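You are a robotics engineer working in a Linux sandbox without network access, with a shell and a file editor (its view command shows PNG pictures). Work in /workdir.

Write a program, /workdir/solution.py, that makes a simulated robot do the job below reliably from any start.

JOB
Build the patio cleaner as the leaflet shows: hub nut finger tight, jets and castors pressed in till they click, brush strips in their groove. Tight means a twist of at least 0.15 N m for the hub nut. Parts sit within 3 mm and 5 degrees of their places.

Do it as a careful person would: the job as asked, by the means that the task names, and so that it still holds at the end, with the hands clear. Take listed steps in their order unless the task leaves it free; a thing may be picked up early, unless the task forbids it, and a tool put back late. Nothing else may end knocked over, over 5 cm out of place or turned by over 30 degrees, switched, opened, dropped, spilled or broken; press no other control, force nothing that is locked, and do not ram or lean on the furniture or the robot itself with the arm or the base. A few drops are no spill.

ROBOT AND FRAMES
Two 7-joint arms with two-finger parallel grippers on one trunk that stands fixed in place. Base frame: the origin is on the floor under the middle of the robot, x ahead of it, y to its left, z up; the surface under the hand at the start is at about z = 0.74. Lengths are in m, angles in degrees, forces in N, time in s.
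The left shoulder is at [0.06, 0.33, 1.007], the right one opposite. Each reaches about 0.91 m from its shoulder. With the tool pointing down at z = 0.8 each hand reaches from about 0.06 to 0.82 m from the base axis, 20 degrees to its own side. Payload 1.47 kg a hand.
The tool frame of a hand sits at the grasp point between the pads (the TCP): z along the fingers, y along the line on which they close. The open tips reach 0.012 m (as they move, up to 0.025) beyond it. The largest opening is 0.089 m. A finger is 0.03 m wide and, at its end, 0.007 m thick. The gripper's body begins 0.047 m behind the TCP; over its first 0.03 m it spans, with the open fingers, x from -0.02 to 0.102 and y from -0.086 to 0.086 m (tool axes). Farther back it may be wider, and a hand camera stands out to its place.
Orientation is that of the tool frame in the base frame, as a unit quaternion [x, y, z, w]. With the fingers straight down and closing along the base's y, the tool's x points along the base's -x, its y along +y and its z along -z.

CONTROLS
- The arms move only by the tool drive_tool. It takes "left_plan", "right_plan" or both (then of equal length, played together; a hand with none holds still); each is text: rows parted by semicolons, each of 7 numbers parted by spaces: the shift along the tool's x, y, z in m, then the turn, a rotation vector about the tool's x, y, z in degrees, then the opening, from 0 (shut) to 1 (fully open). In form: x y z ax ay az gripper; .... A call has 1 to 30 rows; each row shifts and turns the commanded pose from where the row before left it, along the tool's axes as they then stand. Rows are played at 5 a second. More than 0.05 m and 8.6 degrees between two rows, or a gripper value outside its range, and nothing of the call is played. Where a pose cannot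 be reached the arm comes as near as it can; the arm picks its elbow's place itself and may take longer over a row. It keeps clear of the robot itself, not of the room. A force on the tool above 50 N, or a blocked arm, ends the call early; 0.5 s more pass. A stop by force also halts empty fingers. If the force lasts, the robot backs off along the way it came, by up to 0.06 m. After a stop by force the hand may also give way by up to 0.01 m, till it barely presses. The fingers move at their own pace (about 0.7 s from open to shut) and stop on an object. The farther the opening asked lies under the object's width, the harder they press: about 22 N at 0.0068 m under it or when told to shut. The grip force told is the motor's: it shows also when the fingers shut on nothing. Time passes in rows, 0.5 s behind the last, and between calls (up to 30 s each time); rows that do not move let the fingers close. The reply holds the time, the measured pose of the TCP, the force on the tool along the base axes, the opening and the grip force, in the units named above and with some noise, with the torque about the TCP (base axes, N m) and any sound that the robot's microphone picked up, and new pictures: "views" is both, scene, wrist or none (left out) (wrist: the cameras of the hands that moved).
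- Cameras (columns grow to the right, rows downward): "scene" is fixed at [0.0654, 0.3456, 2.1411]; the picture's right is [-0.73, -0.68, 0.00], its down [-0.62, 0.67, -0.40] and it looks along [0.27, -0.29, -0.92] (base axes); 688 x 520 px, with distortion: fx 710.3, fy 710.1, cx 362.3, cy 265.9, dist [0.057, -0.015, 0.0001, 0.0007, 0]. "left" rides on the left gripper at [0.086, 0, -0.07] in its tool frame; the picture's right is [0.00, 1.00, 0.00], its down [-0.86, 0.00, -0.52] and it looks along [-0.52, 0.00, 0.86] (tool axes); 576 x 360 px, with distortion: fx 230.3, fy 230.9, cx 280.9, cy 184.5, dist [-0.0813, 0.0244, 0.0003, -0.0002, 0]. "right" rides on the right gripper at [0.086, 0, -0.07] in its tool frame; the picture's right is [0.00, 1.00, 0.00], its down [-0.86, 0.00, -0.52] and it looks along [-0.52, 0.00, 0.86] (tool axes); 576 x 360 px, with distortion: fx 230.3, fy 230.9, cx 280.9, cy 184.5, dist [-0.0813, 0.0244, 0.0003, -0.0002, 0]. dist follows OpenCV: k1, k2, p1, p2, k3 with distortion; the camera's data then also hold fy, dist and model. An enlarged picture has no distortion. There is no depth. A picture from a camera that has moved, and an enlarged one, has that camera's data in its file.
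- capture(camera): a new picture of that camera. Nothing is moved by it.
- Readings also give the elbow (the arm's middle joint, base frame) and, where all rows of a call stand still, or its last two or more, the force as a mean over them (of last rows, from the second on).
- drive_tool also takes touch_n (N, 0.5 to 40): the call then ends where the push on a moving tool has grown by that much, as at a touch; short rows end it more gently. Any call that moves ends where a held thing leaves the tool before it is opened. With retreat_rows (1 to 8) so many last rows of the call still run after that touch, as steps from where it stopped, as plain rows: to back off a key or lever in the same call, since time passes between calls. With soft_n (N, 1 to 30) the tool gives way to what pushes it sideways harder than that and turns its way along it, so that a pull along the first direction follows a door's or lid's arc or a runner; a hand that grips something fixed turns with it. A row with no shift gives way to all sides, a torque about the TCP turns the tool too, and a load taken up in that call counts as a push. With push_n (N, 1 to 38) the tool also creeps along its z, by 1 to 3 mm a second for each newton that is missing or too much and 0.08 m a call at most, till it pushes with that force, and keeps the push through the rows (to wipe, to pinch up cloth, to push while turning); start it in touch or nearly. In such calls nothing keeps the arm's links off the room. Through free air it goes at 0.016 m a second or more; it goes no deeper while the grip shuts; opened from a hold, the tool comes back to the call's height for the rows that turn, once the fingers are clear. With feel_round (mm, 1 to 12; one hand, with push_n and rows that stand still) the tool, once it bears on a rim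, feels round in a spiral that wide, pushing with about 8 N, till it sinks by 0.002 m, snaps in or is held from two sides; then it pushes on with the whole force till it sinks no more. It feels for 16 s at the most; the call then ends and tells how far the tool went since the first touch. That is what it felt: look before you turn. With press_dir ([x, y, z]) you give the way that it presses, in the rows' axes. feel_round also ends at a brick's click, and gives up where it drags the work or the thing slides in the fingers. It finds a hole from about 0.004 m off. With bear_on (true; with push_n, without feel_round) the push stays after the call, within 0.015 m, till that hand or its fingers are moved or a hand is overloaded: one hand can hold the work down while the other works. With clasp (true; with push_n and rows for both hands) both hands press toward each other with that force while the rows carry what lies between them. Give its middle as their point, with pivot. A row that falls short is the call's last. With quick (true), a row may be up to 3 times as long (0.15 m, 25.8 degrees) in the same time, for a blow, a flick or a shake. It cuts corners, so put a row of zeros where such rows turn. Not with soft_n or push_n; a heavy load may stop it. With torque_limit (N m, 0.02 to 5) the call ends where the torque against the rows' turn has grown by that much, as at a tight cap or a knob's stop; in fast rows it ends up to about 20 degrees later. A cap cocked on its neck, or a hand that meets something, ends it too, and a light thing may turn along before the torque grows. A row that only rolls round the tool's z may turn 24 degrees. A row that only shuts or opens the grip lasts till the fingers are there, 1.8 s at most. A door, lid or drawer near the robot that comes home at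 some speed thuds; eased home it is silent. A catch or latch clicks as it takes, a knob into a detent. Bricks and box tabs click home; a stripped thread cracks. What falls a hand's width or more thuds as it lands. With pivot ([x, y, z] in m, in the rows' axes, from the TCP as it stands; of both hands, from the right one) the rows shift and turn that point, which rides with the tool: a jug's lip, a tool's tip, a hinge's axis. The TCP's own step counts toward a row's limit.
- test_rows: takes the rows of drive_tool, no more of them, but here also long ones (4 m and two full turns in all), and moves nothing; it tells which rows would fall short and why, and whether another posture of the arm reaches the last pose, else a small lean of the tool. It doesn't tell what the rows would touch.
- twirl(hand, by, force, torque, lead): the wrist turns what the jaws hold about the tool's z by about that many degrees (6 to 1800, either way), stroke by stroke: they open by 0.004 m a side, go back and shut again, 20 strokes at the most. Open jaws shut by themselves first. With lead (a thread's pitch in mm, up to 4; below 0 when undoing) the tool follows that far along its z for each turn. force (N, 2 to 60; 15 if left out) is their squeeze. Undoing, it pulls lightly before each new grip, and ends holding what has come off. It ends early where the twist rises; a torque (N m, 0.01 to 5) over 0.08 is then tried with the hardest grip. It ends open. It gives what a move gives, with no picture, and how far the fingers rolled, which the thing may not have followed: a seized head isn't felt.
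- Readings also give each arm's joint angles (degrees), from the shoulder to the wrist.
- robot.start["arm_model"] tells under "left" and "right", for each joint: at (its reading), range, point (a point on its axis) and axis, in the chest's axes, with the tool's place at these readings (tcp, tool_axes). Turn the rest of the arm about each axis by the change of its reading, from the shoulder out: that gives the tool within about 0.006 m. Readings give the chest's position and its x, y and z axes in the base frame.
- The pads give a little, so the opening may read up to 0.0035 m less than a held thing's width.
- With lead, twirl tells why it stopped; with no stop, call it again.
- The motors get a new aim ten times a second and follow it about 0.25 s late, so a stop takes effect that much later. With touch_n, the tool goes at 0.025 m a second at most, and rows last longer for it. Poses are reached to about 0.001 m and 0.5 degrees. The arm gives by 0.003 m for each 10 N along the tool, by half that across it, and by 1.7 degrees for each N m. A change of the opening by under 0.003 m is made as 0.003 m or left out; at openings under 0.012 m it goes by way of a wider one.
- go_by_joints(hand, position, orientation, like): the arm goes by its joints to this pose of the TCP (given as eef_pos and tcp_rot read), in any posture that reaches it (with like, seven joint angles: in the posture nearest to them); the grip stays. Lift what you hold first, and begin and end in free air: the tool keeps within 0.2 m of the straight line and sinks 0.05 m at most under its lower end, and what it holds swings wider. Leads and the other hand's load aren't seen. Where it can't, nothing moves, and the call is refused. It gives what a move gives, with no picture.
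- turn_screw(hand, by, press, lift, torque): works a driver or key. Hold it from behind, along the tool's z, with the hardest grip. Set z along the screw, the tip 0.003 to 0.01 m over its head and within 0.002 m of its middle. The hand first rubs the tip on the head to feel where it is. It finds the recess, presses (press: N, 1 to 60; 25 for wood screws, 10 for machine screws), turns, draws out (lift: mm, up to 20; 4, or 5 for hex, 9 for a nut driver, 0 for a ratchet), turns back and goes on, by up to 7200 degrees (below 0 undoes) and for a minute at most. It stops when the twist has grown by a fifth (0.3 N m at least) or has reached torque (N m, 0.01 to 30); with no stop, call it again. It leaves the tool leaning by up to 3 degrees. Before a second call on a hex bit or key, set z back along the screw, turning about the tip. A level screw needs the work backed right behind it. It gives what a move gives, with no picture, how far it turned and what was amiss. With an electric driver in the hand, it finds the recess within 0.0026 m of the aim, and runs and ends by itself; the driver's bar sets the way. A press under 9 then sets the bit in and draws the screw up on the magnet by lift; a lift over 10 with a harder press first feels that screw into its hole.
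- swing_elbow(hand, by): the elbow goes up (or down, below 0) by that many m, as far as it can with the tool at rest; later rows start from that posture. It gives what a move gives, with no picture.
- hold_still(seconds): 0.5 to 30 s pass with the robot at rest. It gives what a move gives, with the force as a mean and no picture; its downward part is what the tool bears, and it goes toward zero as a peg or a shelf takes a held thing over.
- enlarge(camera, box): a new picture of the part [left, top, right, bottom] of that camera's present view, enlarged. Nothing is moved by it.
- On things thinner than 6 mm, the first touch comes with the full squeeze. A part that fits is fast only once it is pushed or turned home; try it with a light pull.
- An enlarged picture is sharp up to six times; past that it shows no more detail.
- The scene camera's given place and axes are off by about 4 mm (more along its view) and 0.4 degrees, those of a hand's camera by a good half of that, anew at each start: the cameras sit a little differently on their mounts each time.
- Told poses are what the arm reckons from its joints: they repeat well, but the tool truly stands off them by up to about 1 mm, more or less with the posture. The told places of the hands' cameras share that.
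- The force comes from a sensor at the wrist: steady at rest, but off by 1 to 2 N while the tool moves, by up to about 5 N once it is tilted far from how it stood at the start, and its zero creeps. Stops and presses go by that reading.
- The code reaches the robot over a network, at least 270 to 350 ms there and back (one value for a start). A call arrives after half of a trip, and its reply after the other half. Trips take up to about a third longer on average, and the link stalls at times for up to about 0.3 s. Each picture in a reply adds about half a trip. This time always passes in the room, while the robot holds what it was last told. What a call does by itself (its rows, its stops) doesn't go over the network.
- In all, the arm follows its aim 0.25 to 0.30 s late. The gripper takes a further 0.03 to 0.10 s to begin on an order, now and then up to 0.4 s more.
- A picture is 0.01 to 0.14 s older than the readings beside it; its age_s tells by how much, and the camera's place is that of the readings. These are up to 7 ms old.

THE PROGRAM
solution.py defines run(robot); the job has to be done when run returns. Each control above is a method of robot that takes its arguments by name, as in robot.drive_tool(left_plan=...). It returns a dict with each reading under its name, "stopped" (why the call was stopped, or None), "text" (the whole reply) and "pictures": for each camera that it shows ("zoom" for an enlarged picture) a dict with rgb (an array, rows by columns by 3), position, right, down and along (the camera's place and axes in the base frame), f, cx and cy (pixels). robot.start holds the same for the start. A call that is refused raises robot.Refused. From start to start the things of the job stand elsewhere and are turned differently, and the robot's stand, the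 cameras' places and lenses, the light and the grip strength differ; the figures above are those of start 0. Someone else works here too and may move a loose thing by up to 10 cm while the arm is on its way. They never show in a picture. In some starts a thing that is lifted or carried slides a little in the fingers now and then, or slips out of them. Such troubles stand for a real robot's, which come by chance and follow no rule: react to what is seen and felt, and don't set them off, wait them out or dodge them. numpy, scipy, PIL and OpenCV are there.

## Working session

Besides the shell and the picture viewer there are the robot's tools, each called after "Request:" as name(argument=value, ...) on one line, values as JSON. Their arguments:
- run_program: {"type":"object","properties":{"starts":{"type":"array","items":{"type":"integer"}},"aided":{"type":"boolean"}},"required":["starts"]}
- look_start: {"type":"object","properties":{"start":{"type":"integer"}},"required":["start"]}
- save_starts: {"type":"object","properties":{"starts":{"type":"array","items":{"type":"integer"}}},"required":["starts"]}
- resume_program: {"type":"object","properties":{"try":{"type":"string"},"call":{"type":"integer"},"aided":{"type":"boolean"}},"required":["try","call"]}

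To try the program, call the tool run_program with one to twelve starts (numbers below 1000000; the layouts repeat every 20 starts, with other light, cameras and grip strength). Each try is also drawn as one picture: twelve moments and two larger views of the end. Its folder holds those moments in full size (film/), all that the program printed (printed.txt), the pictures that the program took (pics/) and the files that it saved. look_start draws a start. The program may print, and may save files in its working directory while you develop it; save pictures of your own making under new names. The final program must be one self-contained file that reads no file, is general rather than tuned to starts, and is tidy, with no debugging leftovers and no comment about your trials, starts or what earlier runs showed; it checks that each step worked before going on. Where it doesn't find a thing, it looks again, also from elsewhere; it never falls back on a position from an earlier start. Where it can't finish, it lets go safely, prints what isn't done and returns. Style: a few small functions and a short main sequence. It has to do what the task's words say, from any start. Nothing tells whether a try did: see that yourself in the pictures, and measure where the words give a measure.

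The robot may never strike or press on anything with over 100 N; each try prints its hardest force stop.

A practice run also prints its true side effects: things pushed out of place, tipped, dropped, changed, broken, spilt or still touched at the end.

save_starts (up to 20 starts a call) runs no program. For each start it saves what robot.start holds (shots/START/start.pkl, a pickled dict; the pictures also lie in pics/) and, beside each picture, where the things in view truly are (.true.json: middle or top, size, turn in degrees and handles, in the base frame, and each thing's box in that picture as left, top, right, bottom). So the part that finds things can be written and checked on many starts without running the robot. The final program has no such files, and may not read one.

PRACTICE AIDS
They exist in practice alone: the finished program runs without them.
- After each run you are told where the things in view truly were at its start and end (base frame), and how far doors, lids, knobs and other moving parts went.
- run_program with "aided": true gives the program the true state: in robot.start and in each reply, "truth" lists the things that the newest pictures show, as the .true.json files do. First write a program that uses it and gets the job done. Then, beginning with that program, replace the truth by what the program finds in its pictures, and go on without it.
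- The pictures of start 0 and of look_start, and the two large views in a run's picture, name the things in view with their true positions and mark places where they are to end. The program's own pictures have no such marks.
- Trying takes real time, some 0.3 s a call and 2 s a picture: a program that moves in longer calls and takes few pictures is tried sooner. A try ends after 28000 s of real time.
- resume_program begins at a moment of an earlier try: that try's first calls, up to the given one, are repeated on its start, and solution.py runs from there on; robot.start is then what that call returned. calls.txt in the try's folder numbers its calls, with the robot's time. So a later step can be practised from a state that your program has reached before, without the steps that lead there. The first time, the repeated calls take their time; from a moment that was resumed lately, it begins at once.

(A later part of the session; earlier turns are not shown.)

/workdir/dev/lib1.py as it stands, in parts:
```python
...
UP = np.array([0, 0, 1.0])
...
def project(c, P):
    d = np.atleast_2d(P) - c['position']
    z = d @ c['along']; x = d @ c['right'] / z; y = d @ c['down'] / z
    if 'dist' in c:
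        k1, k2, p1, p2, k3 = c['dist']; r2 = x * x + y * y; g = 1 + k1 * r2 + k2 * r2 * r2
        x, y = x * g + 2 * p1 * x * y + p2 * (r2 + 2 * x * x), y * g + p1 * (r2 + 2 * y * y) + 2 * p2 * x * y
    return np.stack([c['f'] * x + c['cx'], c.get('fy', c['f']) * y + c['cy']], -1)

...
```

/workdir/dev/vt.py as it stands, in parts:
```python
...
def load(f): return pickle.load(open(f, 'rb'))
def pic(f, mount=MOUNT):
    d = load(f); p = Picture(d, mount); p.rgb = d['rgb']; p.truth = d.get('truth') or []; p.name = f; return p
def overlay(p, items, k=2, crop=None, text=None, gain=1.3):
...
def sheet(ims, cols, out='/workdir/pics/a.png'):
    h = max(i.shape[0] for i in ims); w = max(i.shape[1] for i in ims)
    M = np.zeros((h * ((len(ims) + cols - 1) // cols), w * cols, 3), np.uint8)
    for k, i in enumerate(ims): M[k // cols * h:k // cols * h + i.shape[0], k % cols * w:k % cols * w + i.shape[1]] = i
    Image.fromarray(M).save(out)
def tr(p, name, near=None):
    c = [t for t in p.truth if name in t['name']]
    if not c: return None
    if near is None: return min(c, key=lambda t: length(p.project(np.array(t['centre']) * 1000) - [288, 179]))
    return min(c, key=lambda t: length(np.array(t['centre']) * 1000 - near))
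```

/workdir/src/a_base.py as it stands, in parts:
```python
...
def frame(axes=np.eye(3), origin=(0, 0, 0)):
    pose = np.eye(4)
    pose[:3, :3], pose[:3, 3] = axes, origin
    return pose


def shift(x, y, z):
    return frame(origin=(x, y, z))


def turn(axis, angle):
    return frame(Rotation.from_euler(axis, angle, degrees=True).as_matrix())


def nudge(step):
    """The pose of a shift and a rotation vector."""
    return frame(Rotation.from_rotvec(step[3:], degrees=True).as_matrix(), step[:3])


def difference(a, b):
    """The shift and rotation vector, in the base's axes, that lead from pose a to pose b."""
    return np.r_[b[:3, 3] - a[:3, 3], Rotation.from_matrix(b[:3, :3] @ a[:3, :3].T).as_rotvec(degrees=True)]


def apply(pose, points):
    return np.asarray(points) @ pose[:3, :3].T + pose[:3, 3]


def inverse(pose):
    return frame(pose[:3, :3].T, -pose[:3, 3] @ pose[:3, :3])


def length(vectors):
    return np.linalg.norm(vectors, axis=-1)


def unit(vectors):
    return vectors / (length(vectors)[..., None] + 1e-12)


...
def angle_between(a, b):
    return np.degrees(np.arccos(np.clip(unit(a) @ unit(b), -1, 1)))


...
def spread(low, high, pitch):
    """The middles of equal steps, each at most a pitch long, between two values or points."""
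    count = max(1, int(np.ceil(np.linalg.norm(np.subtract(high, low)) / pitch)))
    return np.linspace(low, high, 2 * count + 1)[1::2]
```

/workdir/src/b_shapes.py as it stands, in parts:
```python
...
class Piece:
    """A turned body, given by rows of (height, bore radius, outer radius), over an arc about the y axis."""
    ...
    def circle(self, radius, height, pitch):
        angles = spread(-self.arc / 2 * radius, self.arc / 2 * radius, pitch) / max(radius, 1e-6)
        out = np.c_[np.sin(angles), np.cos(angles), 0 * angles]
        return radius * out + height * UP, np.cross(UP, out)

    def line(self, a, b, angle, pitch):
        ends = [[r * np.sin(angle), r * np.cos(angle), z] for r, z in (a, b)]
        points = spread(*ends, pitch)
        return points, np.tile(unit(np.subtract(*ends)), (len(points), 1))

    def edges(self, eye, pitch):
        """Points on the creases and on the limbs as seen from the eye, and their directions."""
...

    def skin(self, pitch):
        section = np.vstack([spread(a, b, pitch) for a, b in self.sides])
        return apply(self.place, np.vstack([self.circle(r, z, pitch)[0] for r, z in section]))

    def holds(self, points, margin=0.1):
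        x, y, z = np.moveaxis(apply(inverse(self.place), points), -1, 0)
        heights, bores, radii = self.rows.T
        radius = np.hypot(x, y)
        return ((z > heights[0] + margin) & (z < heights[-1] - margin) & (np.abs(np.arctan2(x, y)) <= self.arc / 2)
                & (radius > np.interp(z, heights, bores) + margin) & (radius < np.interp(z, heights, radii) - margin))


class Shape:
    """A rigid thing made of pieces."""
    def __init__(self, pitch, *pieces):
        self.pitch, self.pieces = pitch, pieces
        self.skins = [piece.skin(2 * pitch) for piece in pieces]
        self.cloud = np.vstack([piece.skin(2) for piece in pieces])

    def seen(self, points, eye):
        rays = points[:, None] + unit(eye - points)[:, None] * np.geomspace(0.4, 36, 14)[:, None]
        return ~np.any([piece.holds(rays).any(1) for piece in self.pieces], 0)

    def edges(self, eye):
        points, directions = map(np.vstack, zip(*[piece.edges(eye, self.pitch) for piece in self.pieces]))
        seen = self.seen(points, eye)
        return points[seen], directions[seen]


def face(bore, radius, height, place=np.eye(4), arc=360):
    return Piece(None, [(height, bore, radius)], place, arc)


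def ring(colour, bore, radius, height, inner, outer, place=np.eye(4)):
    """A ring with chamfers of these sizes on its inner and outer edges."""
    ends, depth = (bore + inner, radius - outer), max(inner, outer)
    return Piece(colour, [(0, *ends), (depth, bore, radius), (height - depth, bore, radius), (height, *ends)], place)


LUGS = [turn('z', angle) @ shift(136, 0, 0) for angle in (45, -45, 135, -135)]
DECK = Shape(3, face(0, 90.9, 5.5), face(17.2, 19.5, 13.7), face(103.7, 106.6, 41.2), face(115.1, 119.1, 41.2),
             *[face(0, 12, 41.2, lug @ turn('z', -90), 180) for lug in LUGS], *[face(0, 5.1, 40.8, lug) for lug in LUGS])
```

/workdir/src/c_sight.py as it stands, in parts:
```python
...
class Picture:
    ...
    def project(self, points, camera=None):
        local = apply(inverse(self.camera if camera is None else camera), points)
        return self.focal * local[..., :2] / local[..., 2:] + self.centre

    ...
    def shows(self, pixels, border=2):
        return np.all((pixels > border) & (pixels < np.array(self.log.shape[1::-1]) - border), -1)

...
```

```bash
cd /workdir; cat >> src/b_shapes.py <<'E'
SOCKETS = [shift(x, 0, 15.6) for x in (83.1, -83.1)]
SHAPES = {
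    'bearing': Shape(1.5, ring(None, 6.2, 16, 10.2, 1, 0.8), face(9, 13.5, 10.2, colour='blue'),
                     face(9, 13.5, 0, colour='blue')),
    'sleeve': Shape(1.2, ring('white', 6.2, 11.1, 10.2, 0.8, 0.6)),
    'bar': Shape(1.5, ring(None, 6.2, 14.6, 15.6, 0.8, 0.6),
                 Piece(None, [(-76, 0, 4.8), (76, 0, 4.8)], shift(0, 0, 7.3) @ turn('y', 90)),
                 *[ring('brass', 4.6, 8.6, 14, 0.9, 0.5, socket @ shift(0, 0, -14)) for socket in SOCKETS]),
    'nut': Shape(1.5, ring('brass', 5.2, 14.1, 12.4, 0.3, 0.8)),
    'jet': Shape(1, Piece('red', [(0, 0, 9), (11.6, 0, 8.45), (13, 0, 6.9)]), face(0, 3.5, 13.2),
                 Piece('brass', [(-10.3, 0, 3.3), (-9.1, 0, 4.5), (0, 0, 4.5)])),
    'castor': Shape(1.5, Piece('black', [(0, 0, 12.6), (17.8, 0, 12.6), (21, 0, 10.5)]),
                    Piece(None, [(21, 0, 9), (25, 0, 6), (27, 0, 2)]),
                    Piece(None, [(-15.1, 0, 3.6), (-13.6, 0, 5), (0, 0, 5)])),
    'strip': Shape(3, Piece('yellow', [(0, 107.1, 114.9), (9.5, 107.1, 114.9)], shift(0, -111, 0), 78.7),
                   Piece('black', [(9.5, 108.6, 113.4), (29, 108, 114)], shift(0, -111, 0), 78.7)),
}

E
sed -i 's/def face(bore, radius, height, place=np.eye(4), arc=360):/def face(bore, radius, height, place=np.eye(4), arc=360, colour=None):/; s/    return Piece(None, \[(height, bore, radius)\], place, arc)/    return Piece(colour, [(height, bore, radius)], place, arc)/' src/b_shapes.py
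cat > dev/t5.py <<'E'
exec(open('/workdir/dev/vt.py').read())
M=pickle.load(open('/workdir/dev/mounts.pkl','rb')); F=pickle.load(open('/workdir/dev/fits.pkl','rb'))
import collections
C=collections.defaultdict(list); grey={}
def at(p,P):
    uv=p.project(P); uv=uv[p.shows(uv)].round().astype(int); return p.log[uv[:,1],uv[:,0]]
for s in range(10):
    for side in('right','left'):
        v=[]
        for f in sorted(glob.glob(f'/workdir/runs/007_start{s}/p*cal_{side}.pkl')):
            p=pic(f,M[s,side]); t=tr(p,'deck') or t; D=shift(t['centre'][0]*1000,t['centre'][1]*1000,750); v.append(at(p,apply(D,DECK.skins[0])))
        grey[s,side]=np.median(np.vstack(v),0)
    print(s,np.exp(grey[s,'right']).round(),np.exp(grey[s,'left']).round())
    for g in sorted(glob.glob(f'/workdir/runs/007_start{s}/p*.pkl')):
        if 'held' in g or 'wide' in g or 'cal' in g: continue
        n=int(g.split('/p')[-1][:2]); side='left' if n>int(glob.glob(f'/workdir/runs/007_start{s}/p*cal_left.pkl')[0].split('/p')[-1][:2]) else 'right'
        p=pic(g,M[s,side])
        for k,s2,f,pose,sc,t2 in F:
            if s2!=s or sc<.5 or not('tile' in g or g==f): continue
            S=SHAPES[k]; eye=apply(inverse(pose),p.camera[:3,3])
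            for pc,sk in zip(S.pieces,S.skins):
                if pc.colour:
                    v=at(p,apply(pose,sk[S.seen(sk,eye)]))-grey[s,side]
                    if len(v)>5: C[k+' '+pc.colour].append(v[np.random.randint(len(v),size=40)])
        if 'tile' in g:
            for name,P in(('board',np.random.uniform([-170,130,0],[130,200,0],(50,3))),('table',np.random.uniform([-200,380,-10],[130,450,-10],(50,3))*[1,np.random.choice([1,-1]),1]),('rack',np.random.uniform([86,-320,17],[92,-160,17],(50,3))),('deck',DECK.cloud[::50])):
                C[name].append(at(p,apply(D,P))-grey[s,side])
pickle.dump(grey,open('/workdir/dev/grey.pkl','wb'))
for k,v in C.items():
    v=np.vstack(v); q=[5,25,50,75,95]; print('%-14s'%k,'a',np.percentile(v[:,0]-v[:,1],q),'b',np.percentile(v[:,2]-v[:,1],q),'l',np.percentile(v[:,1],q))
E
python3 dev/t5.py
```

```text
0 [130. 134. 129.] [134. 136. 128.]
1 [168. 168. 156.] [157. 156. 146.]
2 [149. 152. 140.] [131. 139. 130.]
3 [155. 162. 158.] [129. 135. 133.]
4 [136. 144. 142.] [123. 127. 121.]
5 [136. 145. 142.] [114. 134. 140.]
6 [149. 158. 159.] [160. 161. 161.]
7 [127. 132. 126.] [119. 124. 119.]
8 [177. 171. 152.] [167. 169. 158.]
9 [161. 165. 159.] [135. 139. 134.]
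bearing blue   a [-0.23 -0.2  -0.17 -0.12 -0.01] b [0.04 0.28 0.36 0.39 0.42] l [-1.22 -0.99 -0.78 -0.63 -0.36]
bar brass      a [-0.34 -0.06  0.08  0.17  0.29] b [-0.89 -0.56 -0.41 -0.18 -0.  ] l [-0.86 -0.49 -0.19  0.17  0.5 ]
castor black   a [-0.38 -0.17  0.01  0.04  0.1 ] b [-0.17 -0.07 -0.03  0.    0.04] l [-1.65 -1.41 -1.2  -0.93 -0.47]
strip yellow   a [-0.33 -0.19 -0.04  0.07  0.17] b [-0.75 -0.43 -0.22 -0.05  0.02] l [-1.11 -0.75 -0.59 -0.47 -0.23]
strip black    a [-0.12  0.01  0.07  0.15  0.18] b [-0.79 -0.51 -0.25 -0.02  0.03] l [-1.66 -1.2  -0.83 -0.54 -0.22]
board          a [-0.44 -0.43 -0.42 -0.41 -0.17] b [0.02 0.03 0.04 0.04 0.05] l [-0.42 -0.19 -0.13 -0.09 -0.03]
table          a [0.02 0.03 0.03 0.04 0.04] b [-0.09 -0.08 -0.07 -0.06 -0.05] l [-0.4  -0.08  0.01  0.13  0.21]
rack           a [0.16 0.16 0.17 0.19 0.2 ] b [-0.35 -0.3  -0.24 -0.23 -0.22] l [-0.22 -0.03  0.04  0.1   0.2 ]
deck           a [-0.02 -0.01 -0.    0.    0.01] b [-0.01 -0.    0.    0.01  0.01] l [-0.5  -0.14  0.05  0.13  0.2 ]
jet red        a [0.   0.37 0.71 0.95 1.11] b [-0.29 -0.1  -0.06 -0.03  0.03] l [-1.5  -1.19 -0.97 -0.71 -0.31]
jet brass      a [-0.2   0.06  0.15  0.2   0.74] b [-0.63 -0.55 -0.39 -0.26 -0.12] l [-1.18 -0.71 -0.49 -0.23  0.25]
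sleeve white   a [-0.23 -0.08 -0.01  0.04  0.05] b [-0.09 -0.06 -0.04 -0.03 -0.  ] l [-0.98 -0.6  -0.25  0.09  0.4 ]
nut brass      a [-0.36 -0.21  0.06  0.15  0.17] b [-0.6  -0.55 -0.45 -0.2  -0.  ] l [-1.11 -0.74 -0.44 -0.03  0.42]
```

```bash
cd /workdir; cat > dev/t6.py <<'E'
exec(open('/workdir/dev/vt.py').read())
M=pickle.load(open('/workdir/dev/mounts.pkl','rb'))
def rect(p,T,xs,ys,k,step=20):
    X,Y=np.meshgrid(np.arange(xs[1],xs[0],-1/k),np.arange(ys[1],ys[0],-1/k),indexing='ij')
    uv=p.project(apply(T,np.dstack([X,Y,0*X]))).astype(np.float32); im=cv2.remap(p.rgb,uv,None,1)
    for x in range(xs[0]//step*step,xs[1],step):
        r=int((xs[1]-x)*k); cv2.line(im,(0,r),(8,r),(255,0,255)); cv2.putText(im,str(x),(9,r+4),0,.35,(255,0,255))
        for y in range(ys[0]//step*step,ys[1],step): cv2.circle(im,(int((ys[1]-y)*k),r),1,(255,0,255),-1)
    for y in range(ys[0]//(2*step)*2*step,ys[1],2*step): cv2.putText(im,str(y),(int((ys[1]-y)*k)-12,10),0,.35,(255,0,255))
    return im
P=lambda n,s=0: pic(glob.glob(f'/workdir/runs/007_start{s}/p{n:02d}*.pkl')[0],M[s,'right'])
D=shift(544.5,-49.5,750)
a=rect(P(7),D@shift(0,0,17),(30,130),(-360,-120),3); b=rect(P(8),D@shift(0,0,12),(-50,50),(-360,-120),3)
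c=rect(P(7),D@shift(0,0,100),(40,230),(-460,-300),3)
L=lambda s,x,y,yaw,lean: shift(x,y,740)@turn('z',yaw)@shift(-96.5,0,0)@turn('y',lean-90)
d=rect(P(6),L(0,818,-58,2,27),(-30,160),(-240,240),1.8); e=rect(P(6,1),L(1,736,-79,2,27),(-30,160),(-240,240),1.8); f=rect(P(6,9),L(1,801,41,-7,27),(-30,160),(-240,240),1.8)
sheet([np.vstack([a,b]),c,np.vstack([d,e]),f],2)
E
python3 dev/t6.py
```

```text
(no output)
```

View /workdir/pics/a.png

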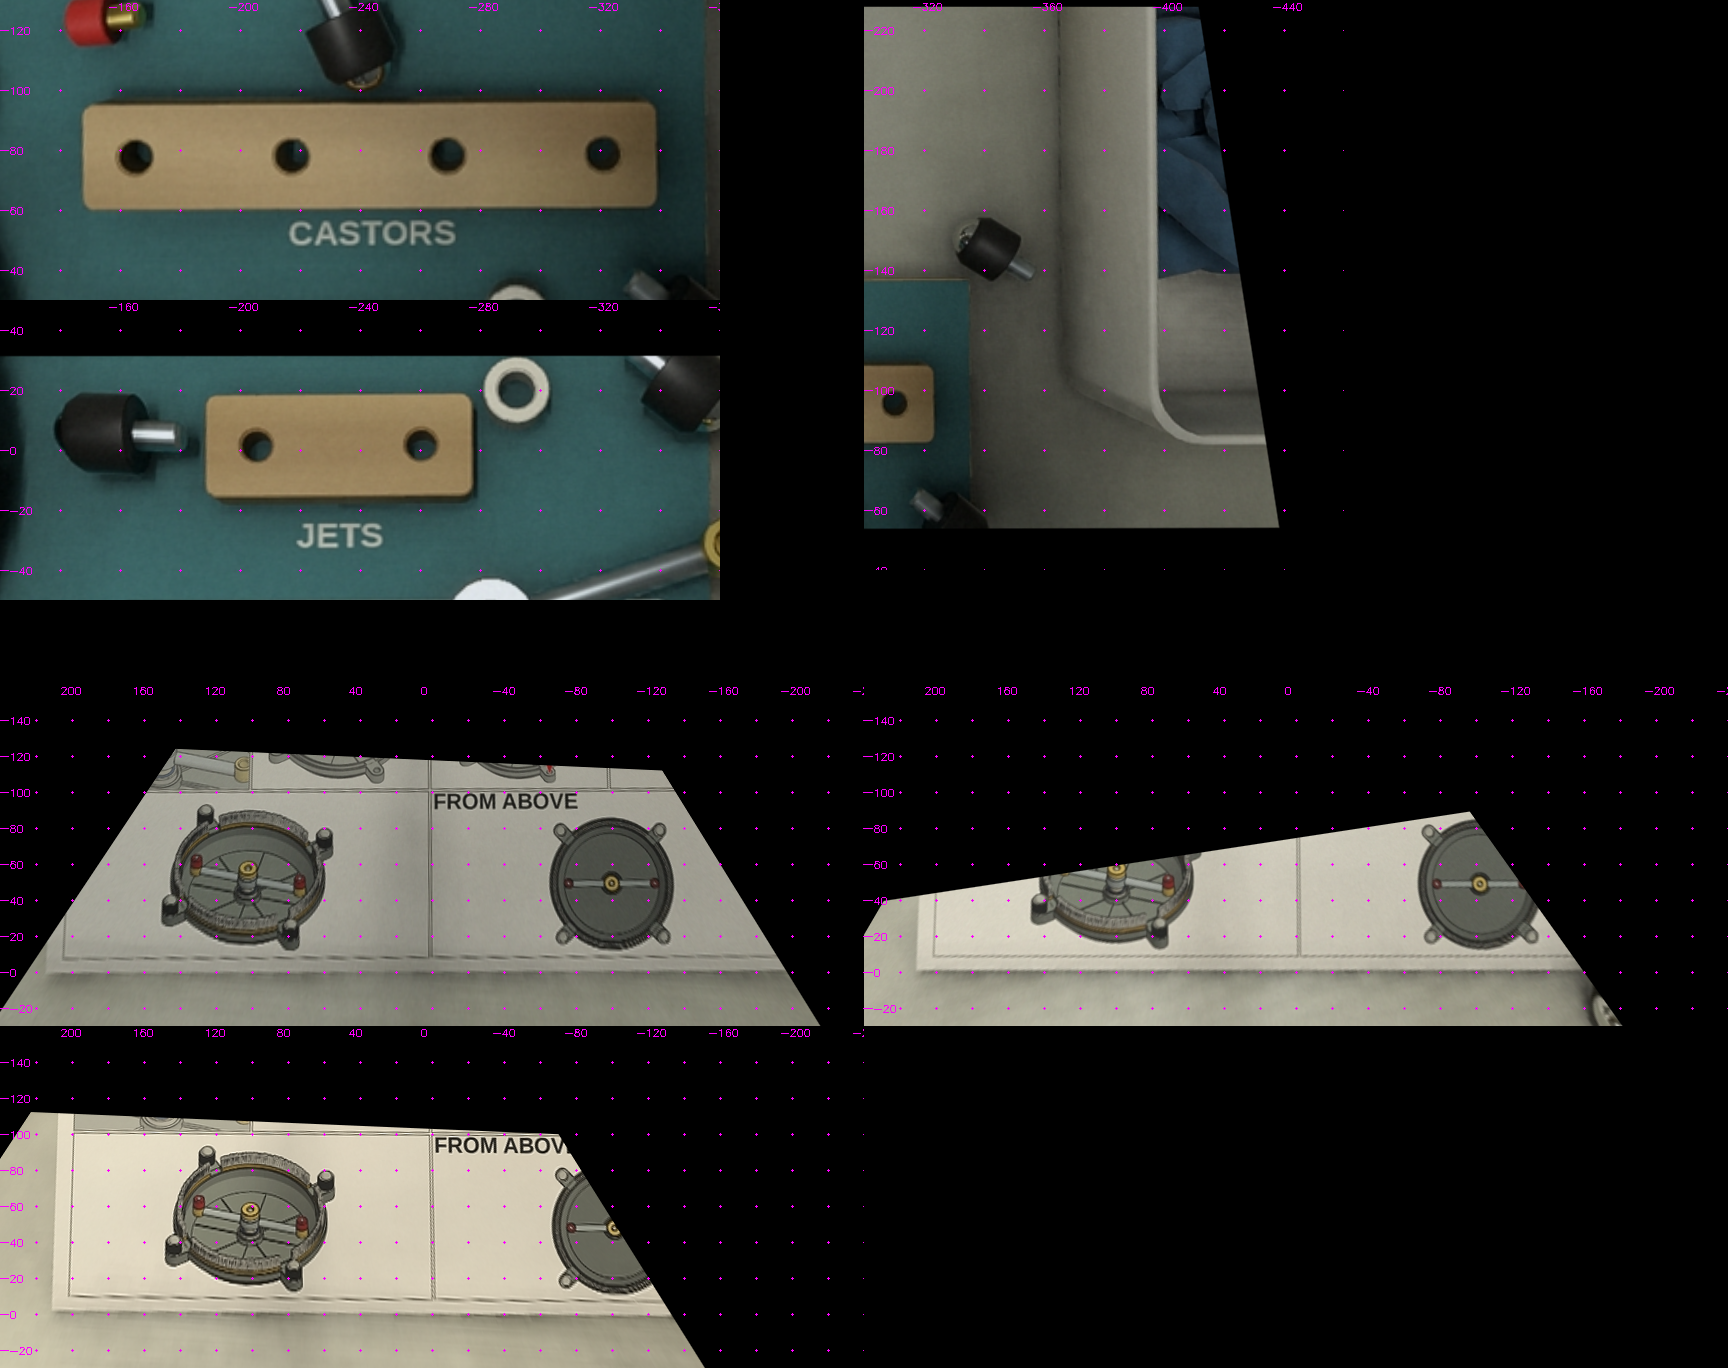

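```bash
cd /workdir; cat > dev/t7.py <<'E'
exec(open('/workdir/dev/t6.py').read().split("a=rect")[0])
from lib0 import project as proj0
ims=[]
for z in (70,):
    ims.append(rect(P(7),D@shift(0,0,z),(40,200),(-480,-340),3))
    for s,Ds in ((0,D),(4,shift(495,100,750)),(9,shift(495,100,750)),(1,shift(445,0,750))):
        p=P(1,s); d=load(p.name); p.project=lambda Q,d=d: proj0(d,Q.reshape(-1,3)/1000).reshape(*Q.shape[:2],2)
        ims.append(rect(p,Ds@shift(0,0,z),(40,200),(-480,-340),3))
sheet(ims,5)
for s,side in((1,'left'),(3,'left'),(5,'right'),(0,'right')):
    ps=[pic(f) for f in sorted(glob.glob(f'/workdir/runs/007_start{s}/p*cal_{side}.pkl'))]
    t=tr(ps[0],'deck'); D=shift(t['centre'][0]*1000,t['centre'][1]*1000,750)
    for p in ps:
        r=sorted(((fit([p],DECK,D@shift(*d),(6,1),(3,2,1,.5,.3))) for d in np.random.normal(0,5,(30,3))),key=lambda f:-f[1])
        d=load(p.name)
        print(s,side,difference(D,r[0][0]),np.array([x[1] for x in r[::4]]),'age',d['age_s'],'tool-read',difference(p.tool,frame(d['tR'],d['tp']*1000)))
E
cd dev; python3 t7.py
```

```text
1 left [ 1.2806  2.5635  5.809   0.0374 -0.2042  0.0965] [0.7346 0.734  0.4943 0.4027 0.3575 0.3332 0.3109 0.2763] age 0.031 tool-read [-0.0957  0.7879 -0.3031  0.0444 -0.0108  0.0012]
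1 left [-2.9465 -0.008   5.0453  0.0954  0.3135  0.1   ] [0.773  0.5233 0.4499 0.4328 0.379  0.36   0.3408 0.3072] age 0.04 tool-read [-0.6246  0.4147 -0.8418  0.0472  0.0885  0.1285]
1 left [ 2.3586 -2.9856  5.9011 -0.2003 -0.1115  0.058 ] [0.762  0.5891 0.562  0.4262 0.4013 0.3626 0.3312 0.3091] age 0.04 tool-read [-0.4661 -0.4525 -0.3437  0.0328 -0.1305  0.1071]
3 left [-2.4568  1.3503 -0.8027  0.0005  0.1531 -0.255 ] [0.7442 0.5798 0.4831 0.4266 0.3818 0.3598 0.3334 0.2982] age 0.097 tool-read [ 0.8157 -0.136  -0.3794 -0.0289 -0.0495 -0.0956]
3 left [-2.5322 -1.6332 -1.1938  0.1796  0.2889 -0.3201] [0.7791 0.5541 0.447  0.4342 0.3857 0.3622 0.3413 0.303 ] age 0.11 tool-read [ 0.2573 -0.428  -0.9461 -0.0251 -0.1104  0.0092]
3 left [-0.5337  0.1665 -1.3512  0.3486  0.0517 -0.2839] [0.7614 0.6129 0.5866 0.5513 0.4901 0.4558 0.393  0.3481] age 0.09 tool-read [ 0.2042 -0.4086  0.2273 -0.0635  0.003   0.052 ]
5 right [-3.9297 -3.6008  0.1126 -0.07   -0.0676  0.3586] [0.7919 0.6036 0.4684 0.4358 0.3724 0.3396 0.3154 0.3038] age 0.029 tool-read [ 0.2745  0.2055  0.254   0.0554  0.006  -0.1656]
5 right [ 2.8486 -1.7682  1.2237  0.027   0.1819  0.3135] [0.8044 0.6171 0.5214 0.4561 0.4021 0.3485 0.3152 0.293 ] age 0.049 tool-read [ 0.2154 -0.1734  0.1766 -0.0314 -0.0586 -0.0401]
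5 right [-0.8869  6.0611  0.4175  0.0012  0.3826  0.3358] [0.7875 0.5102 0.4259 0.3729 0.3538 0.3343 0.3227 0.2973] age 0.036 tool-read [-0.1647 -0.1068  0.0236 -0.0847  0.0778  0.0601]
0 right [ 0.575  -0.1231  1.6208 -0.057   0.6079  0.5961] [0.6252 0.6065 0.5585 0.4839 0.4572 0.4064 0.3883 0.3368] age 0.05 tool-read [-0.1219  0.8867  0.3459 -0.0355 -0.1272  0.0367]
0 right [-0.1707  1.0384  2.6927 -0.1716  0.1257  0.3847] [0.8051 0.6206 0.589  0.56   0.4539 0.3865 0.3502 0.3282] age 0.04 tool-read [-0.1811  0.747   0.2058 -0.0504 -0.0599  0.1212]
0 right [-1.7987  1.5193  2.3242  0.0197  0.2171  0.2768] [0.7823 0.7819 0.6221 0.5487 0.4987 0.4233 0.3758 0.34  ] age 0.034 tool-read [ 0.2319  0.5616  0.6919 -0.0446 -0.0437  0.1805]
```

View /workdir/pics/a.png

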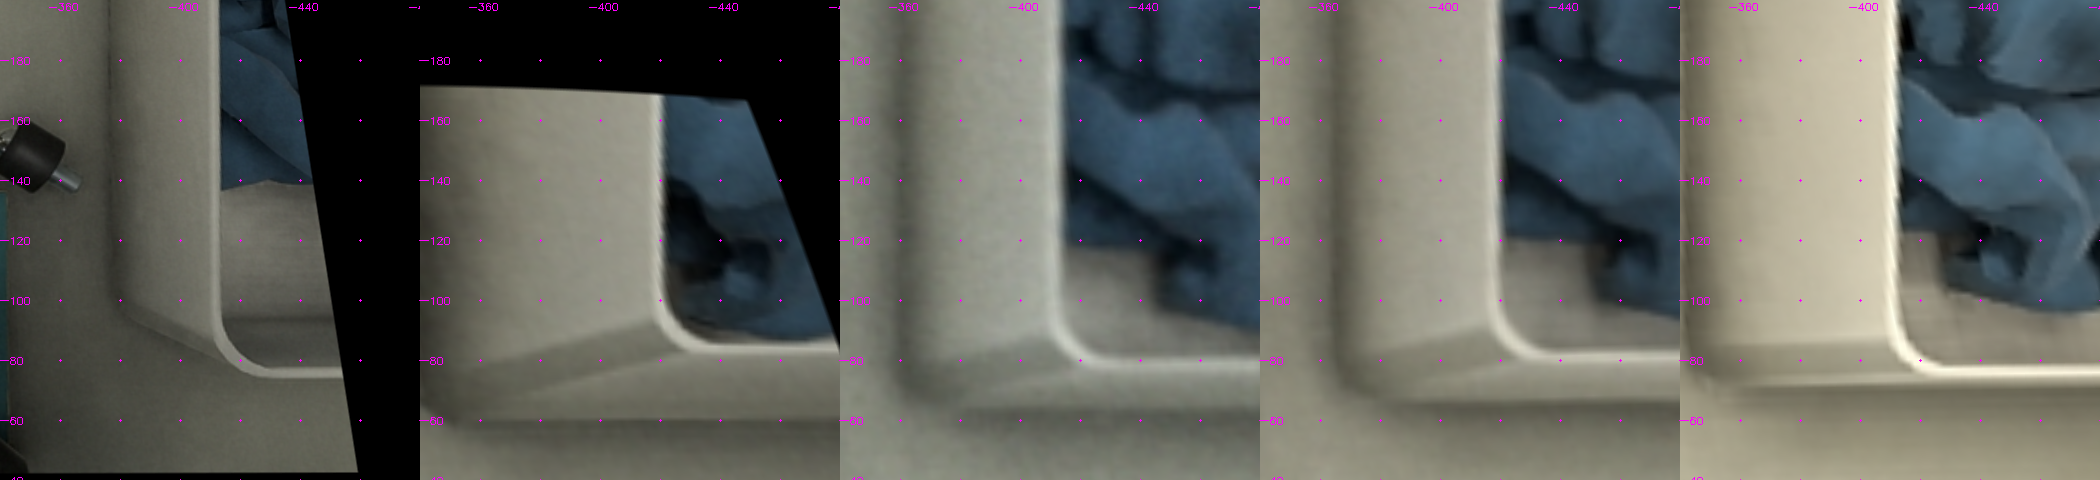

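```bash
cd /workdir; python3 - <<'E'
s=open('src/b_shapes.py').read()
a=s.index('    def skin'); b=s.index('    def holds')
s=s[:a]+'''    def skin(self, pitch):
        """Points all over the surface, and their normals."""
        points, normals = [], []
        for a, b in self.sides:
            rise, run = unit(a - b)[::-1]
            for radius, height in spread(a, b, pitch):
                circle, directions = self.circle(radius, height, pitch)
                points.append(circle)
                normals.append(rise * np.cross(directions, UP) - run * UP)
        return apply(self.place, np.vstack(points)), np.vstack(normals) @ self.place[:3, :3].T

'''+s[b:]
s=s.replace('''        self.skins = [piece.skin(2 * pitch) for piece in pieces]
        self.cloud = np.vstack([piece.skin(2) for piece in pieces])
''','''        self.cloud = np.vstack([piece.skin(2.5)[0] for piece in pieces])
        self.paints = [(piece.colour, *piece.skin(3 * pitch)) for piece in pieces if piece.colour]
''')
s=s.replace("Piece('yellow'","Piece('brass'")
open('src/b_shapes.py','w').write(s)
E
cat > src/c_sight.py <<'E'

# ---------------------------------------------------------------- fitting shapes to pictures

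MOUNT = frame(origin=(85.7, 0, -69.9)) @ turn('y', -31.15) @ turn('z', 90)


def ramp(values, low, high):
    return np.clip((values - low) / (high - low), 0, 1)


class Picture:
    """An enlarged picture of a hand's camera, with the poses of that camera and of the tool."""

    def __init__(self, data, mount=MOUNT, grey=None):
        axes = Rotation.from_matrix(np.array([data['right'], data['down'], data['along']]).T).as_matrix()
        self.tool = frame(axes, 1000 * np.array(data['position'])) @ inverse(MOUNT)
        self.camera = self.tool @ mount
        self.eye = self.camera[:3, 3]
        self.focal, self.centre = data['f'], np.array([data['cx'], data['cy']])
        sharp, soft = (cv2.GaussianBlur(data['rgb'].astype(np.float32), (0, 0), blur) + 12 for blur in (1, 5))
        self.slope = [cv2.Sobel(sharp, -1, dx, 1 - dx) / 8 / soft for dx in (1, 0)]
        self.log = np.log(sharp)
        red, light, blue = np.moveaxis(self.log - (np.log(140) if grey is None else grey), -1, 0).astype(np.float32)
        red, blue = red - light, blue - light
        plain = ramp(red, -0.22, -0.1) * ramp(red, 0.35, 0.2) * ramp(blue, -0.3, -0.15) * ramp(blue, 0.2, 0.1)
        self.colours = {'red': ramp(red, 0.3, 0.55), 'teal': ramp(red, -0.15, -0.3), 'dark': -light,
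                        'blue': ramp(blue, 0.12, 0.25) * ramp(red, -0.4, -0.28),
                        'brass': ramp(blue, -0.25, -0.42), 'black': plain * ramp(light, -0.5, -0.85),
                        'white': plain * ramp(light - cv2.blur(light, (75, 75)), 0.08, 0.25)}

    def project(self, points, camera=None):
        local = apply(inverse(self.camera if camera is None else camera), points)
        return self.focal * local[..., :2] / local[..., 2:] + self.centre

    def onto(self, pixels, height):
        """Where the rays through these pixels reach a height."""
        rays = (np.asarray(pixels) - self.centre) / self.focal @ self.camera[:3, :2].T + self.camera[:3, 2]
        return self.eye + rays * (height - self.eye[2]) / rays[..., 2:]

    def shows(self, points):
        pixels = self.project(points)
        return np.all((pixels > 2) & (pixels < np.array(self.log.shape[1::-1]) - 3), -1)

    def read(self, image, points):
        """The values of an image of this picture's size at rows of points in the room."""
        return cv2.remap(image, self.project(points).astype(np.float32), None, cv2.INTER_LINEAR)

    def contrast(self, pixels, normals):
        """How clear an edge (0 to 1) runs across each normal at its row of pixels."""
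        across, down = (cv2.remap(slope, pixels.astype(np.float32), None, cv2.INTER_LINEAR) for slope in self.slope)
        nx, ny = normals[:, 0, None, None], normals[:, 1, None, None]
        strength = np.maximum(length(across * nx + down * ny) - 0.7 * length(across * ny - down * nx), 0)
        return strength / (strength + 0.04)


def probe_edges(picture, shape, pose, offsets):
    """For each edge point: how a change of pose shifts it sideways, and the contrast at sideways offsets."""
    points, directions = shape.edges(apply(inverse(pose), picture.eye))
    points, directions = apply(pose, points), directions @ pose[:3, :3].T
    inside = picture.shows(points)
    if not inside.any():
        return np.zeros((1, 6)), np.zeros((1, len(offsets)))
    points, directions, pixels = points[inside], directions[inside], picture.project(points[inside])
    across = unit(np.cross(directions, points - picture.eye))
    normals = unit(picture.project(points + 0.1 * directions) - pixels)[:, ::-1] * [1, -1]
    strides = normals * ((picture.project(points + across) - pixels) * normals).sum(1, keepdims=True)
    return (np.c_[across, np.radians(np.cross(points - pose[:3, 3], across))],
            picture.contrast(pixels[:, None] + strides[:, None] * offsets[:, None], normals))


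def probe_all(pictures, shape, pose, offsets):
    return map(np.vstack, zip(*[probe_edges(picture, shape, pose, offsets) for picture in pictures]))


def snap(pictures, shape, pose, span):
    """The pose, shifted by up to the span each way to where most edges agree."""
    slopes, clear = probe_all(pictures, shape, pose, np.linspace(-2, 2, 97) * span)
    steps = np.mgrid[-24:25:4, -24:25:4, -24:25:4].reshape(3, -1).T
    columns = np.rint(48 + steps @ slopes[:, :3].T).astype(int)
    agreement = ndimage.maximum_filter1d(clear, 3, 1)[np.arange(len(clear)), columns].mean(1)
    return shift(*steps[np.argmax(agreement - 0.001 * length(steps))] * span / 24) @ pose


def fit(pictures, shape, guess, doubt, span=0, reaches=(1.5, 1.5, 0.8, 0.5, 0.4)):
    """Moves a pose till the shape's edges lie on the pictures' edges; gives it and how clear those are.

    The doubt about the guess is (mm, degrees), or six such figures for the base's axes.
    """
    pose = snap(pictures, shape, guess, span) if span else guess
    stiffness = 1 / np.repeat(doubt, 6 // len(doubt)) ** 2
    for reach in reaches:
        offsets = np.linspace(-2, 2, 33) * reach
        slopes, clear = probe_all(pictures, shape, pose, offsets)
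        clear *= (clear == ndimage.maximum_filter1d(clear, 3, 1)) * np.exp(-0.5 * (offsets / reach) ** 2)
        gaps, clear, noise, step = offsets[clear.argmax(1)], clear.max(1), 0.1 + 0.3 * reach, np.zeros(6)
        for tolerance in (4 * noise, 2 * noise, noise, noise):
            weights = clear / (1 + ((gaps - slopes @ step) / tolerance) ** 2) * 60 * len(pictures) / len(gaps) / noise ** 2
            step = np.linalg.solve(slopes.T * weights @ slopes + np.diag(stiffness),
                                   slopes.T @ (weights * gaps) - stiffness * difference(guess, pose))
        pose = frame(nudge(step)[:3, :3] @ pose[:3, :3], pose[:3, 3] + step[:3])
    return pose, clear.mean()


def colour_match(picture, colours, shape, stance, places):
    """The share of the shape's painted face that shows its colours, for each shift of a stance."""
    toward, match, area = unit(picture.eye - places.mean(0) - stance[:3, 3]), 0, 1e-9
    for colour, points, normals in shape.paints:
        weights = np.maximum(normals @ stance[:3, :3].T @ toward - 0.2, 0)
        if weights.any():
            match += picture.read(colours[colour], places[:, None] + apply(stance, points[weights > 0])) @ weights[weights > 0]
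            area += weights.sum()
    return match / area + np.zeros(len(places))


def judge(pictures, shape, guess, doubt, **options):
    """Like fit, but rated by both edges and colours."""
    pose, clear = fit(pictures, shape, guess, doubt, **options)
    match = np.mean([colour_match(picture, picture.colours, shape, pose, np.zeros((1, 3))) for picture in pictures])
    return pose, clear * ramp(match, -0.2, 0.7)


def best_of(results):
    return max(results, key=lambda result: result[1], default=(None, 0))

E
cat > src/d_world.py <<'E'

# ---------------------------------------------------------------- the workplace

def block(low, high, pitch):
    """Points on the top and the walls of a box."""
    axes = [np.linspace(a, b, 2 + int((b - a) / pitch)) for a, b in zip(low, high)]
    points = np.array(list(itertools.product(*axes)))
    return points[np.any(points == high, 1) | np.any(points[:, :2] == low[:2], 1)]


def stances(kind):
    """The ways a part can rest on a level surface, each with a well-coloured spot of it over the origin."""
    if kind == 'strip':
        spot, turns = (0, 0, 15), [(yaw, roll) for yaw in range(0, 360, 10) for roll in (0, 90, -90)]
    elif kind == 'bar':
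        spot, turns = (83, 0, 15), [(yaw, 0) for yaw in range(0, 360, 3)]
    elif kind in ('jet', 'castor'):
        spot, turns = (0, 0, 8), [(0, 0), (0, 180)] + [(yaw, roll) for yaw in range(0, 360, 24) for roll in (90, 125)]
    else:
        spot, turns = (0, 0, 5), [(0, 0)] + [(yaw, roll) for yaw in range(0, 360, 45) for roll in (35, 80)]
    poses = [turn('z', yaw) @ turn('x', roll) @ shift(*np.negative(spot)) for yaw, roll in turns]
    return [shift(0, 0, -apply(pose, SHAPES[kind].cloud)[:, 2].min()) @ pose for pose in poses]


STANCES = {kind: stances(kind) for kind in ('jet', 'strip', 'castor', 'bar', 'bearing', 'nut', 'sleeve')}
FIXTURES = np.vstack([block((60, -339, 8), (96, -147, 17), 3), block((-16, -277, 8), (19, -188, 12), 3),
                      block((72, -520, 0), (400, -402, 85), 9)])
LEAFLET = apply(turn('y', -63), block((0, -210, -1), (297, 210, 0), 9))
DECK_BODY = np.vstack([Piece(None, [(6, 91, 95), (30, 103, 119), (41.5, 103, 119)]).skin(3)[0],
                       Piece(None, [(6, 0, 20), (14, 0, 20), (14.1, 0, 6), (58, 0, 5)]).skin(3)[0],
                       *[apply(lug, block((-17, -12, 26), (11, 12, 41.5), 3)) for lug in LUGS]])


class Part:
    def __init__(self, kind, pose, quality=1.0):
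        self.kind, self.shape, self.pose, self.quality = kind, SHAPES[kind], pose, quality

    @property
    def place(self):
        return self.pose[:3, 3]

    @property
    def cloud(self):
        return apply(self.pose, self.shape.cloud)


class World:
    """What is known about the table: the board, the deck, the leaflet, the loose and the built-in parts."""

    def __init__(self, deck, leaflet):
        self.board, self.deck, self.leaflet, self.loose, self.built = deck, deck, leaflet, [], []

    def ground(self, points):
        x, y, _ = np.moveaxis(apply(inverse(self.board), points), -1, 0)
        in_deck = length(np.asarray(points)[..., :2] - self.deck[:2, 3]) < 95
        return np.where(in_deck, BOARD + 6, np.where((np.abs(x + 20) < 155) & (np.abs(y) < 360), BOARD, TABLE))

    def is_open(self, points):
        """Whether points are over the table and not behind the leaflet or in the bin."""
        x, y, _ = apply(inverse(self.board), points).T
        behind, beside, _ = apply(inverse(self.leaflet), points).T
        return (x > -222) & (np.abs(y) < 560) & ((x < 72) | (y > -402)) & ((behind < 0) | (np.abs(beside) > 210))

    def fixed_points(self):
        return np.vstack([apply(self.board, FIXTURES), apply(self.leaflet, LEAFLET), apply(self.deck, DECK_BODY),
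                          *[apply(self.deck, part.cloud) for part in self.built]])

    def obstacles(self, without=None):
        return np.vstack([self.fixed_points(), *[part.cloud for part in self.loose if part is not without]])


def blot(picture, colours, points, size):
    """Clears the colour maps where these points, grown to a size, cover the picture."""
    pixels = picture.project(points[picture.shows(points)]).round().astype(int)
    covered = np.zeros(picture.log.shape[:2], np.uint8)
    covered[pixels[:, 1], pixels[:, 0]] = 1
    width = int(size * picture.focal / (picture.eye[2] - BOARD)) | 1
    covered = cv2.dilate(covered, np.ones((width, width)))
    return {name: image * (1 - covered) for name, image in colours.items()}


def likely_places(picture, colours, world, kind):
    """Places on the table, a few mm apart, where the picture has the main colour of a kind of part."""
    pitch = int(np.ceil(3 * picture.focal / (picture.eye[2] - BOARD)))
    nearby = cv2.blur(colours[SHAPES[kind].paints[0][0]], (5 * pitch, 5 * pitch))[::pitch, ::pitch]
    places = picture.onto(pitch * np.argwhere(nearby > 0.08)[:, ::-1], BOARD + 10)
    places[:, 2] = world.ground(places)
    return places[world.is_open(places)]


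def find_parts(picture, world):
    """The loose parts that a picture shows."""
    colours, found = blot(picture, picture.colours, world.fixed_points(), 4), []
    for kind, poses in STANCES.items():
        shape, places = SHAPES[kind], likely_places(picture, colours, world, kind)
        for _ in range(8):
            if not len(places):
                break
            match = np.array([colour_match(picture, colours, shape, pose, places) for pose in poses])
            if match.max() < 0.4:
                break
            near = length(places - places[match.max(0).argmax()]) < 14
            match[:, ~near] = 0
            guesses = [shift(*places[match[i].argmax()]) @ poses[i] for i in np.argsort(-match.max(1))[:20]
                       if match[i].max() > 0.7 * match.max()]
            pose, _ = best_of(judge([picture], shape, guess, (4, 12), reaches=(2.5, 1.5, 0.8)) for guess in guesses)
            part = Part(kind, *judge([picture], shape, pose, (3, 8), span=3))
            if part.quality > 0.2:
                found.append(part)
            if part.quality > 0.45:
                colours = blot(picture, colours, part.cloud, 4)
            places = places[~near]
    return found

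E
sed -i "s/\[a-c\]_/[a-d]_/; s/def pic(f, mount=MOUNT):/def pic(f, mount=MOUNT, grey=None):/; s/Picture(d, mount)/Picture(d, mount, grey)/" dev/vt.py
cat > dev/t1.py <<'E'
exec(open('/workdir/dev/vt.py').read())
out={}; G={}; DK={}
def calibrate(pictures, poses, deck):
    marks = DECK.cloud[::len(DECK.cloud) // 12]
    doubt = np.array([3, 3, 3, 0.4, 0.4, 0.4, 50, 50, 0.3, 0.05, 0.05, 20])
    def misses(x):
        return np.r_[np.ravel([p.project(apply(deck @ nudge(x[6:]), marks), p.tool @ MOUNT @ nudge(x[:6])) - p.project(apply(pose, marks)) for p, pose in zip(pictures, poses)]) / 2, x / doubt]
    r = least_squares(misses, np.zeros(12)); 
    return r.x, np.sqrt(np.mean(r.fun[:-12]**2))*2
for s in range(10):
  for side in ('left','right'):
    ps=[pic(f) for f in sorted(glob.glob(f'/workdir/runs/007_start{s}/p*cal_{side}.pkl'))]
    t=tr(ps[0],'deck'); D=shift(t['centre'][0]*1000,t['centre'][1]*1000,750)
    t0=time.time(); fits=[fit([p],DECK,D,(6,1),span=9) for p in ps]
    x,res=calibrate(ps,[f[0] for f in fits],D); out[s,side]=MOUNT@nudge(x[:6]); DK[s]=D@nudge(x[6:])
    G[s,side]=np.median(np.vstack([p.read(p.log,apply(f[0],DECK.pieces[0].skin(10)[0])[None])[0] for p,f in zip(ps,fits)]),0)
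    print(s,side,np.array([f[1] for f in fits]),x[:8],x[11].round(2),'%.2f px'%res,'%.2fs'%(time.time()-t0))
pickle.dump(out,open('/workdir/dev/mounts.pkl','wb')); pickle.dump(G,open('/workdir/dev/grey.pkl','wb')); pickle.dump(DK,open('/workdir/dev/decks.pkl','wb'))
E
python3 dev/t1.py
cat > dev/t8.py <<'E'
exec(open('/workdir/dev/vt.py').read())
M,G,DK=[pickle.load(open(f'/workdir/dev/{n}.pkl','rb')) for n in('mounts','grey','decks')]
MID={'castor':(0,0,6),'jet':(0,0,1.5),'bearing':(0,0,5),'sleeve':(0,0,5),'nut':(0,0,6.5),'bar':(0,0,8),'strip':(0,-10.7,15.5)}
LF={0:(818,-58,2),1:(736,-79,2),2:(780,-40,10),3:(870,-14,1),4:(850,170,-12),5:(922,-61,2),6:(810,0,2),7:(885,80,3),8:(778,-88,0),9:(801,41,-7)}
ims=[]; good={k:[] for k in SHAPES}; bad={k:[] for k in SHAPES}; miss=[]; T=0; n=0
for s in eval(sys.argv[1]):
    W=World(DK[s],shift(*LF[s][:2],740)@turn('z',LF[s][2])@shift(-96.5,0,0))
    for i,f in enumerate(sorted(glob.glob(f'/workdir/runs/007_start{s}/p*_tile.pkl'))):
        side='right' if i<4 else 'left'; p=pic(f,M[s,side],G[s,side]); t0=time.time(); F=find_parts(p,W); T+=time.time()-t0; n+=1; seen=[]; odd=False
        for q in F:
            c=apply(q.pose,MID[q.kind]); t=tr(p,q.kind,c); e=length(np.array(t['centre'])*1000-c) if t else 99
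            if e<12: good[q.kind].append((q.quality,e,abs(angle_between(q.pose[:3,2],UP)-t['tilt']))); seen.append(t); odd|=q.quality<.4 or good[q.kind][-1][2]>15
            elif p.shows(q.cloud).mean()>.85: bad[q.kind].append(round(float(q.quality),2)); odd|=q.quality>.4
        for t in p.truth:
            k=[k for k in SHAPES if k in t['name']]
            if k and t not in seen and p.shows(np.array(t['centre'])*1000+np.array([[1,1,0],[-1,-1,0],[1,-1,0],[-1,1,0]])*(60 if k[0] in('bar','strip') else 15)).all(): miss.append((s,i,k[0])); odd=True
        if odd: ims.append(overlay(p,[(q.shape,q.pose) for q in F],1,None,'%d/%d '%(s,i)+' '.join('%s%d'%(q.kind[:3],q.quality*100) for q in F),1))
for k in SHAPES:
    g=np.array(good[k]); print(k,len(g),'q',np.percentile(g[:,0],[0,10,50]),'err',np.percentile(g[:,1],[50,90,100]),'tilt',np.percentile(g[:,2],[50,90,100]),'false',sorted(bad[k])[::-1][:10])
print('miss',miss,'%.1fs/pic'%(T/n),len(ims))
if ims: sheet(ims[:12],3)
E
python3 dev/t8.py "range(10)"
```

```text
0 left [0.65 0.72 0.67] [-0.11 -1.41 -3.34  0.09 -0.08 -0.02 -0.46  0.76] 0.02 0.17 px 0.44s
0 right [0.68 0.73 0.69] [-0.01 -0.01  2.57 -0.04  0.04  0.02 -0.57  0.54] 0.34 0.13 px 0.50s
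1 left [0.62 0.69 0.64] [-1.66 -3.13  3.91  0.21 -0.14  0.01  1.34 -0.44] 0.01 0.31 px 0.50s
1 right [0.7  0.73 0.69] [ 0.54 -0.06 -4.13  0.03  0.04 -0.   -0.35  0.07] 0.04 0.14 px 0.40s
2 left [0.67 0.72 0.69] [ 1.57 -0.22  0.62  0.    0.06 -0.    0.03  0.42] -0.1 0.13 px 0.41s
2 right [0.66 0.72 0.67] [ 0.56  0.58 -2.25 -0.11  0.09 -0.01 -0.12 -0.62] 0.3 0.19 px 0.52s
3 left [0.63 0.69 0.63] [-0.81  0.26 -1.   -0.05 -0.16  0.1  -1.71  0.39] -0.36 0.45 px 0.54s
3 right [0.69 0.74 0.69] [-0.11 -0.21 -1.79  0.02  0.04  0.03 -0.58  0.49] 0.04 0.18 px 0.50s
4 left [0.69 0.74 0.7 ] [ 0.5  -1.56  2.61  0.05  0.03  0.06  0.36  0.32] 0.04 0.33 px 0.36s
4 right [0.64 0.7  0.62] [ 0.17  0.17  0.51 -0.1   0.07 -0.01 -0.29 -0.19] 0.08 0.17 px 0.39s
5 left [0.63 0.7  0.63] [ 0.42  1.4  -2.32 -0.16  0.05  0.04  0.4   0.4 ] -0.07 0.16 px 0.55s
5 right [0.7  0.73 0.7 ] [-3.04  2.09  1.82 -0.14 -0.18  0.06 -1.56  0.72] 0.24 0.38 px 0.38s
6 left [0.67 0.71 0.69] [-0.06  2.57 -2.65 -0.19 -0.02 -0.04  0.55  0.64] -0.04 0.25 px 0.45s
6 right [0.68 0.72 0.67] [ 0.44 -0.33 -0.65  0.02  0.07  0.01  0.86  0.14] 0.07 0.20 px 0.38s
7 left [0.67 0.72 0.67] [ 1.49  0.19 -0.04 -0.03  0.14  0.05 -0.63 -0.84] -0.22 0.24 px 0.39s
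7 right [0.68 0.73 0.67] [ 0.42  1.18  1.17 -0.14  0.04  0.01  0.03 -0.53] 0.0 0.07 px 0.53s
8 left [0.67 0.72 0.69] [-0.66  1.34  0.92 -0.11 -0.11  0.01  0.08 -0.24] 0.01 0.19 px 0.55s
8 right [0.69 0.72 0.7 ] [-0.49  1.43  1.52 -0.11 -0.01 -0.01  0.15  0.44] -0.19 0.08 px 0.42s
9 left [0.64 0.71 0.64] [-0.06 -0.04 -0.44 -0.01  0.01  0.04 -0.19 -0.35] 0.05 0.25 px 0.43s
9 right [0.68 0.72 0.66] [-1.32 -0.44  3.18 -0.19 -0.01 -0.05 -0.28 -0.31] 0.13 0.24 px 0.47s
bearing 21 q [0.26 0.28 0.43] err [ 2.91  7.95 10.83] tilt [ 3.23 34.59 44.57] false [0.46, 0.41, 0.4, 0.38]
sleeve 11 q [0.55 0.61 0.63] err [2.54 4.1  4.93] tilt [12.87 18.83 19.03] false [0.58, 0.58, 0.56, 0.56, 0.56, 0.55, 0.54, 0.53, 0.53, 0.52]
bar 25 q [0.23 0.26 0.37] err [1.69 4.89 7.57] tilt [ 4.13 13.44 18.64] false []
nut 8 q [0.41 0.53 0.6 ] err [2.78 6.15 7.89] tilt [12.28 15.67 16.16] false [0.34, 0.33, 0.32, 0.32, 0.31, 0.31, 0.3, 0.3, 0.3, 0.3]
jet 27 q [0.3  0.37 0.48] err [2.39 6.27 7.57] tilt [ 1.71  9.46 80.03] false []
castor 59 q [0.21 0.27 0.39] err [ 4.95  8.49 11.9 ] tilt [ 2.37 42.99 88.57] false [0.43, 0.43, 0.34, 0.32, 0.32, 0.31, 0.31, 0.31, 0.3, 0.27]
strip 37 q [0.22 0.23 0.33] err [ 5.49 10.18 11.92] tilt [ 5.25  7.69 11.29] false [0.39, 0.37, 0.37, 0.37, 0.37, 0.36, 0.33, 0.32, 0.32, 0.31]
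miss [(0, 4, 'strip'), (1, 2, 'castor'), (1, 4, 'strip'), (2, 3, 'jet'), (2, 4, 'strip'), (2, 5, 'strip'), (3, 3, 'jet'), (3, 4, 'strip'), (3, 5, 'strip'), (4, 2, 'castor'), (4, 3, 'nut'), (4, 4, 'strip'), (5, 2, 'castor'), (5, 4, 'strip'), (6, 3, 'nut'), (7, 2, 'castor'), (7, 3, 'nut'), (8, 4, 'strip'), (9, 4, 'strip'), (9, 5, 'strip')] 4.7s/pic 56
```

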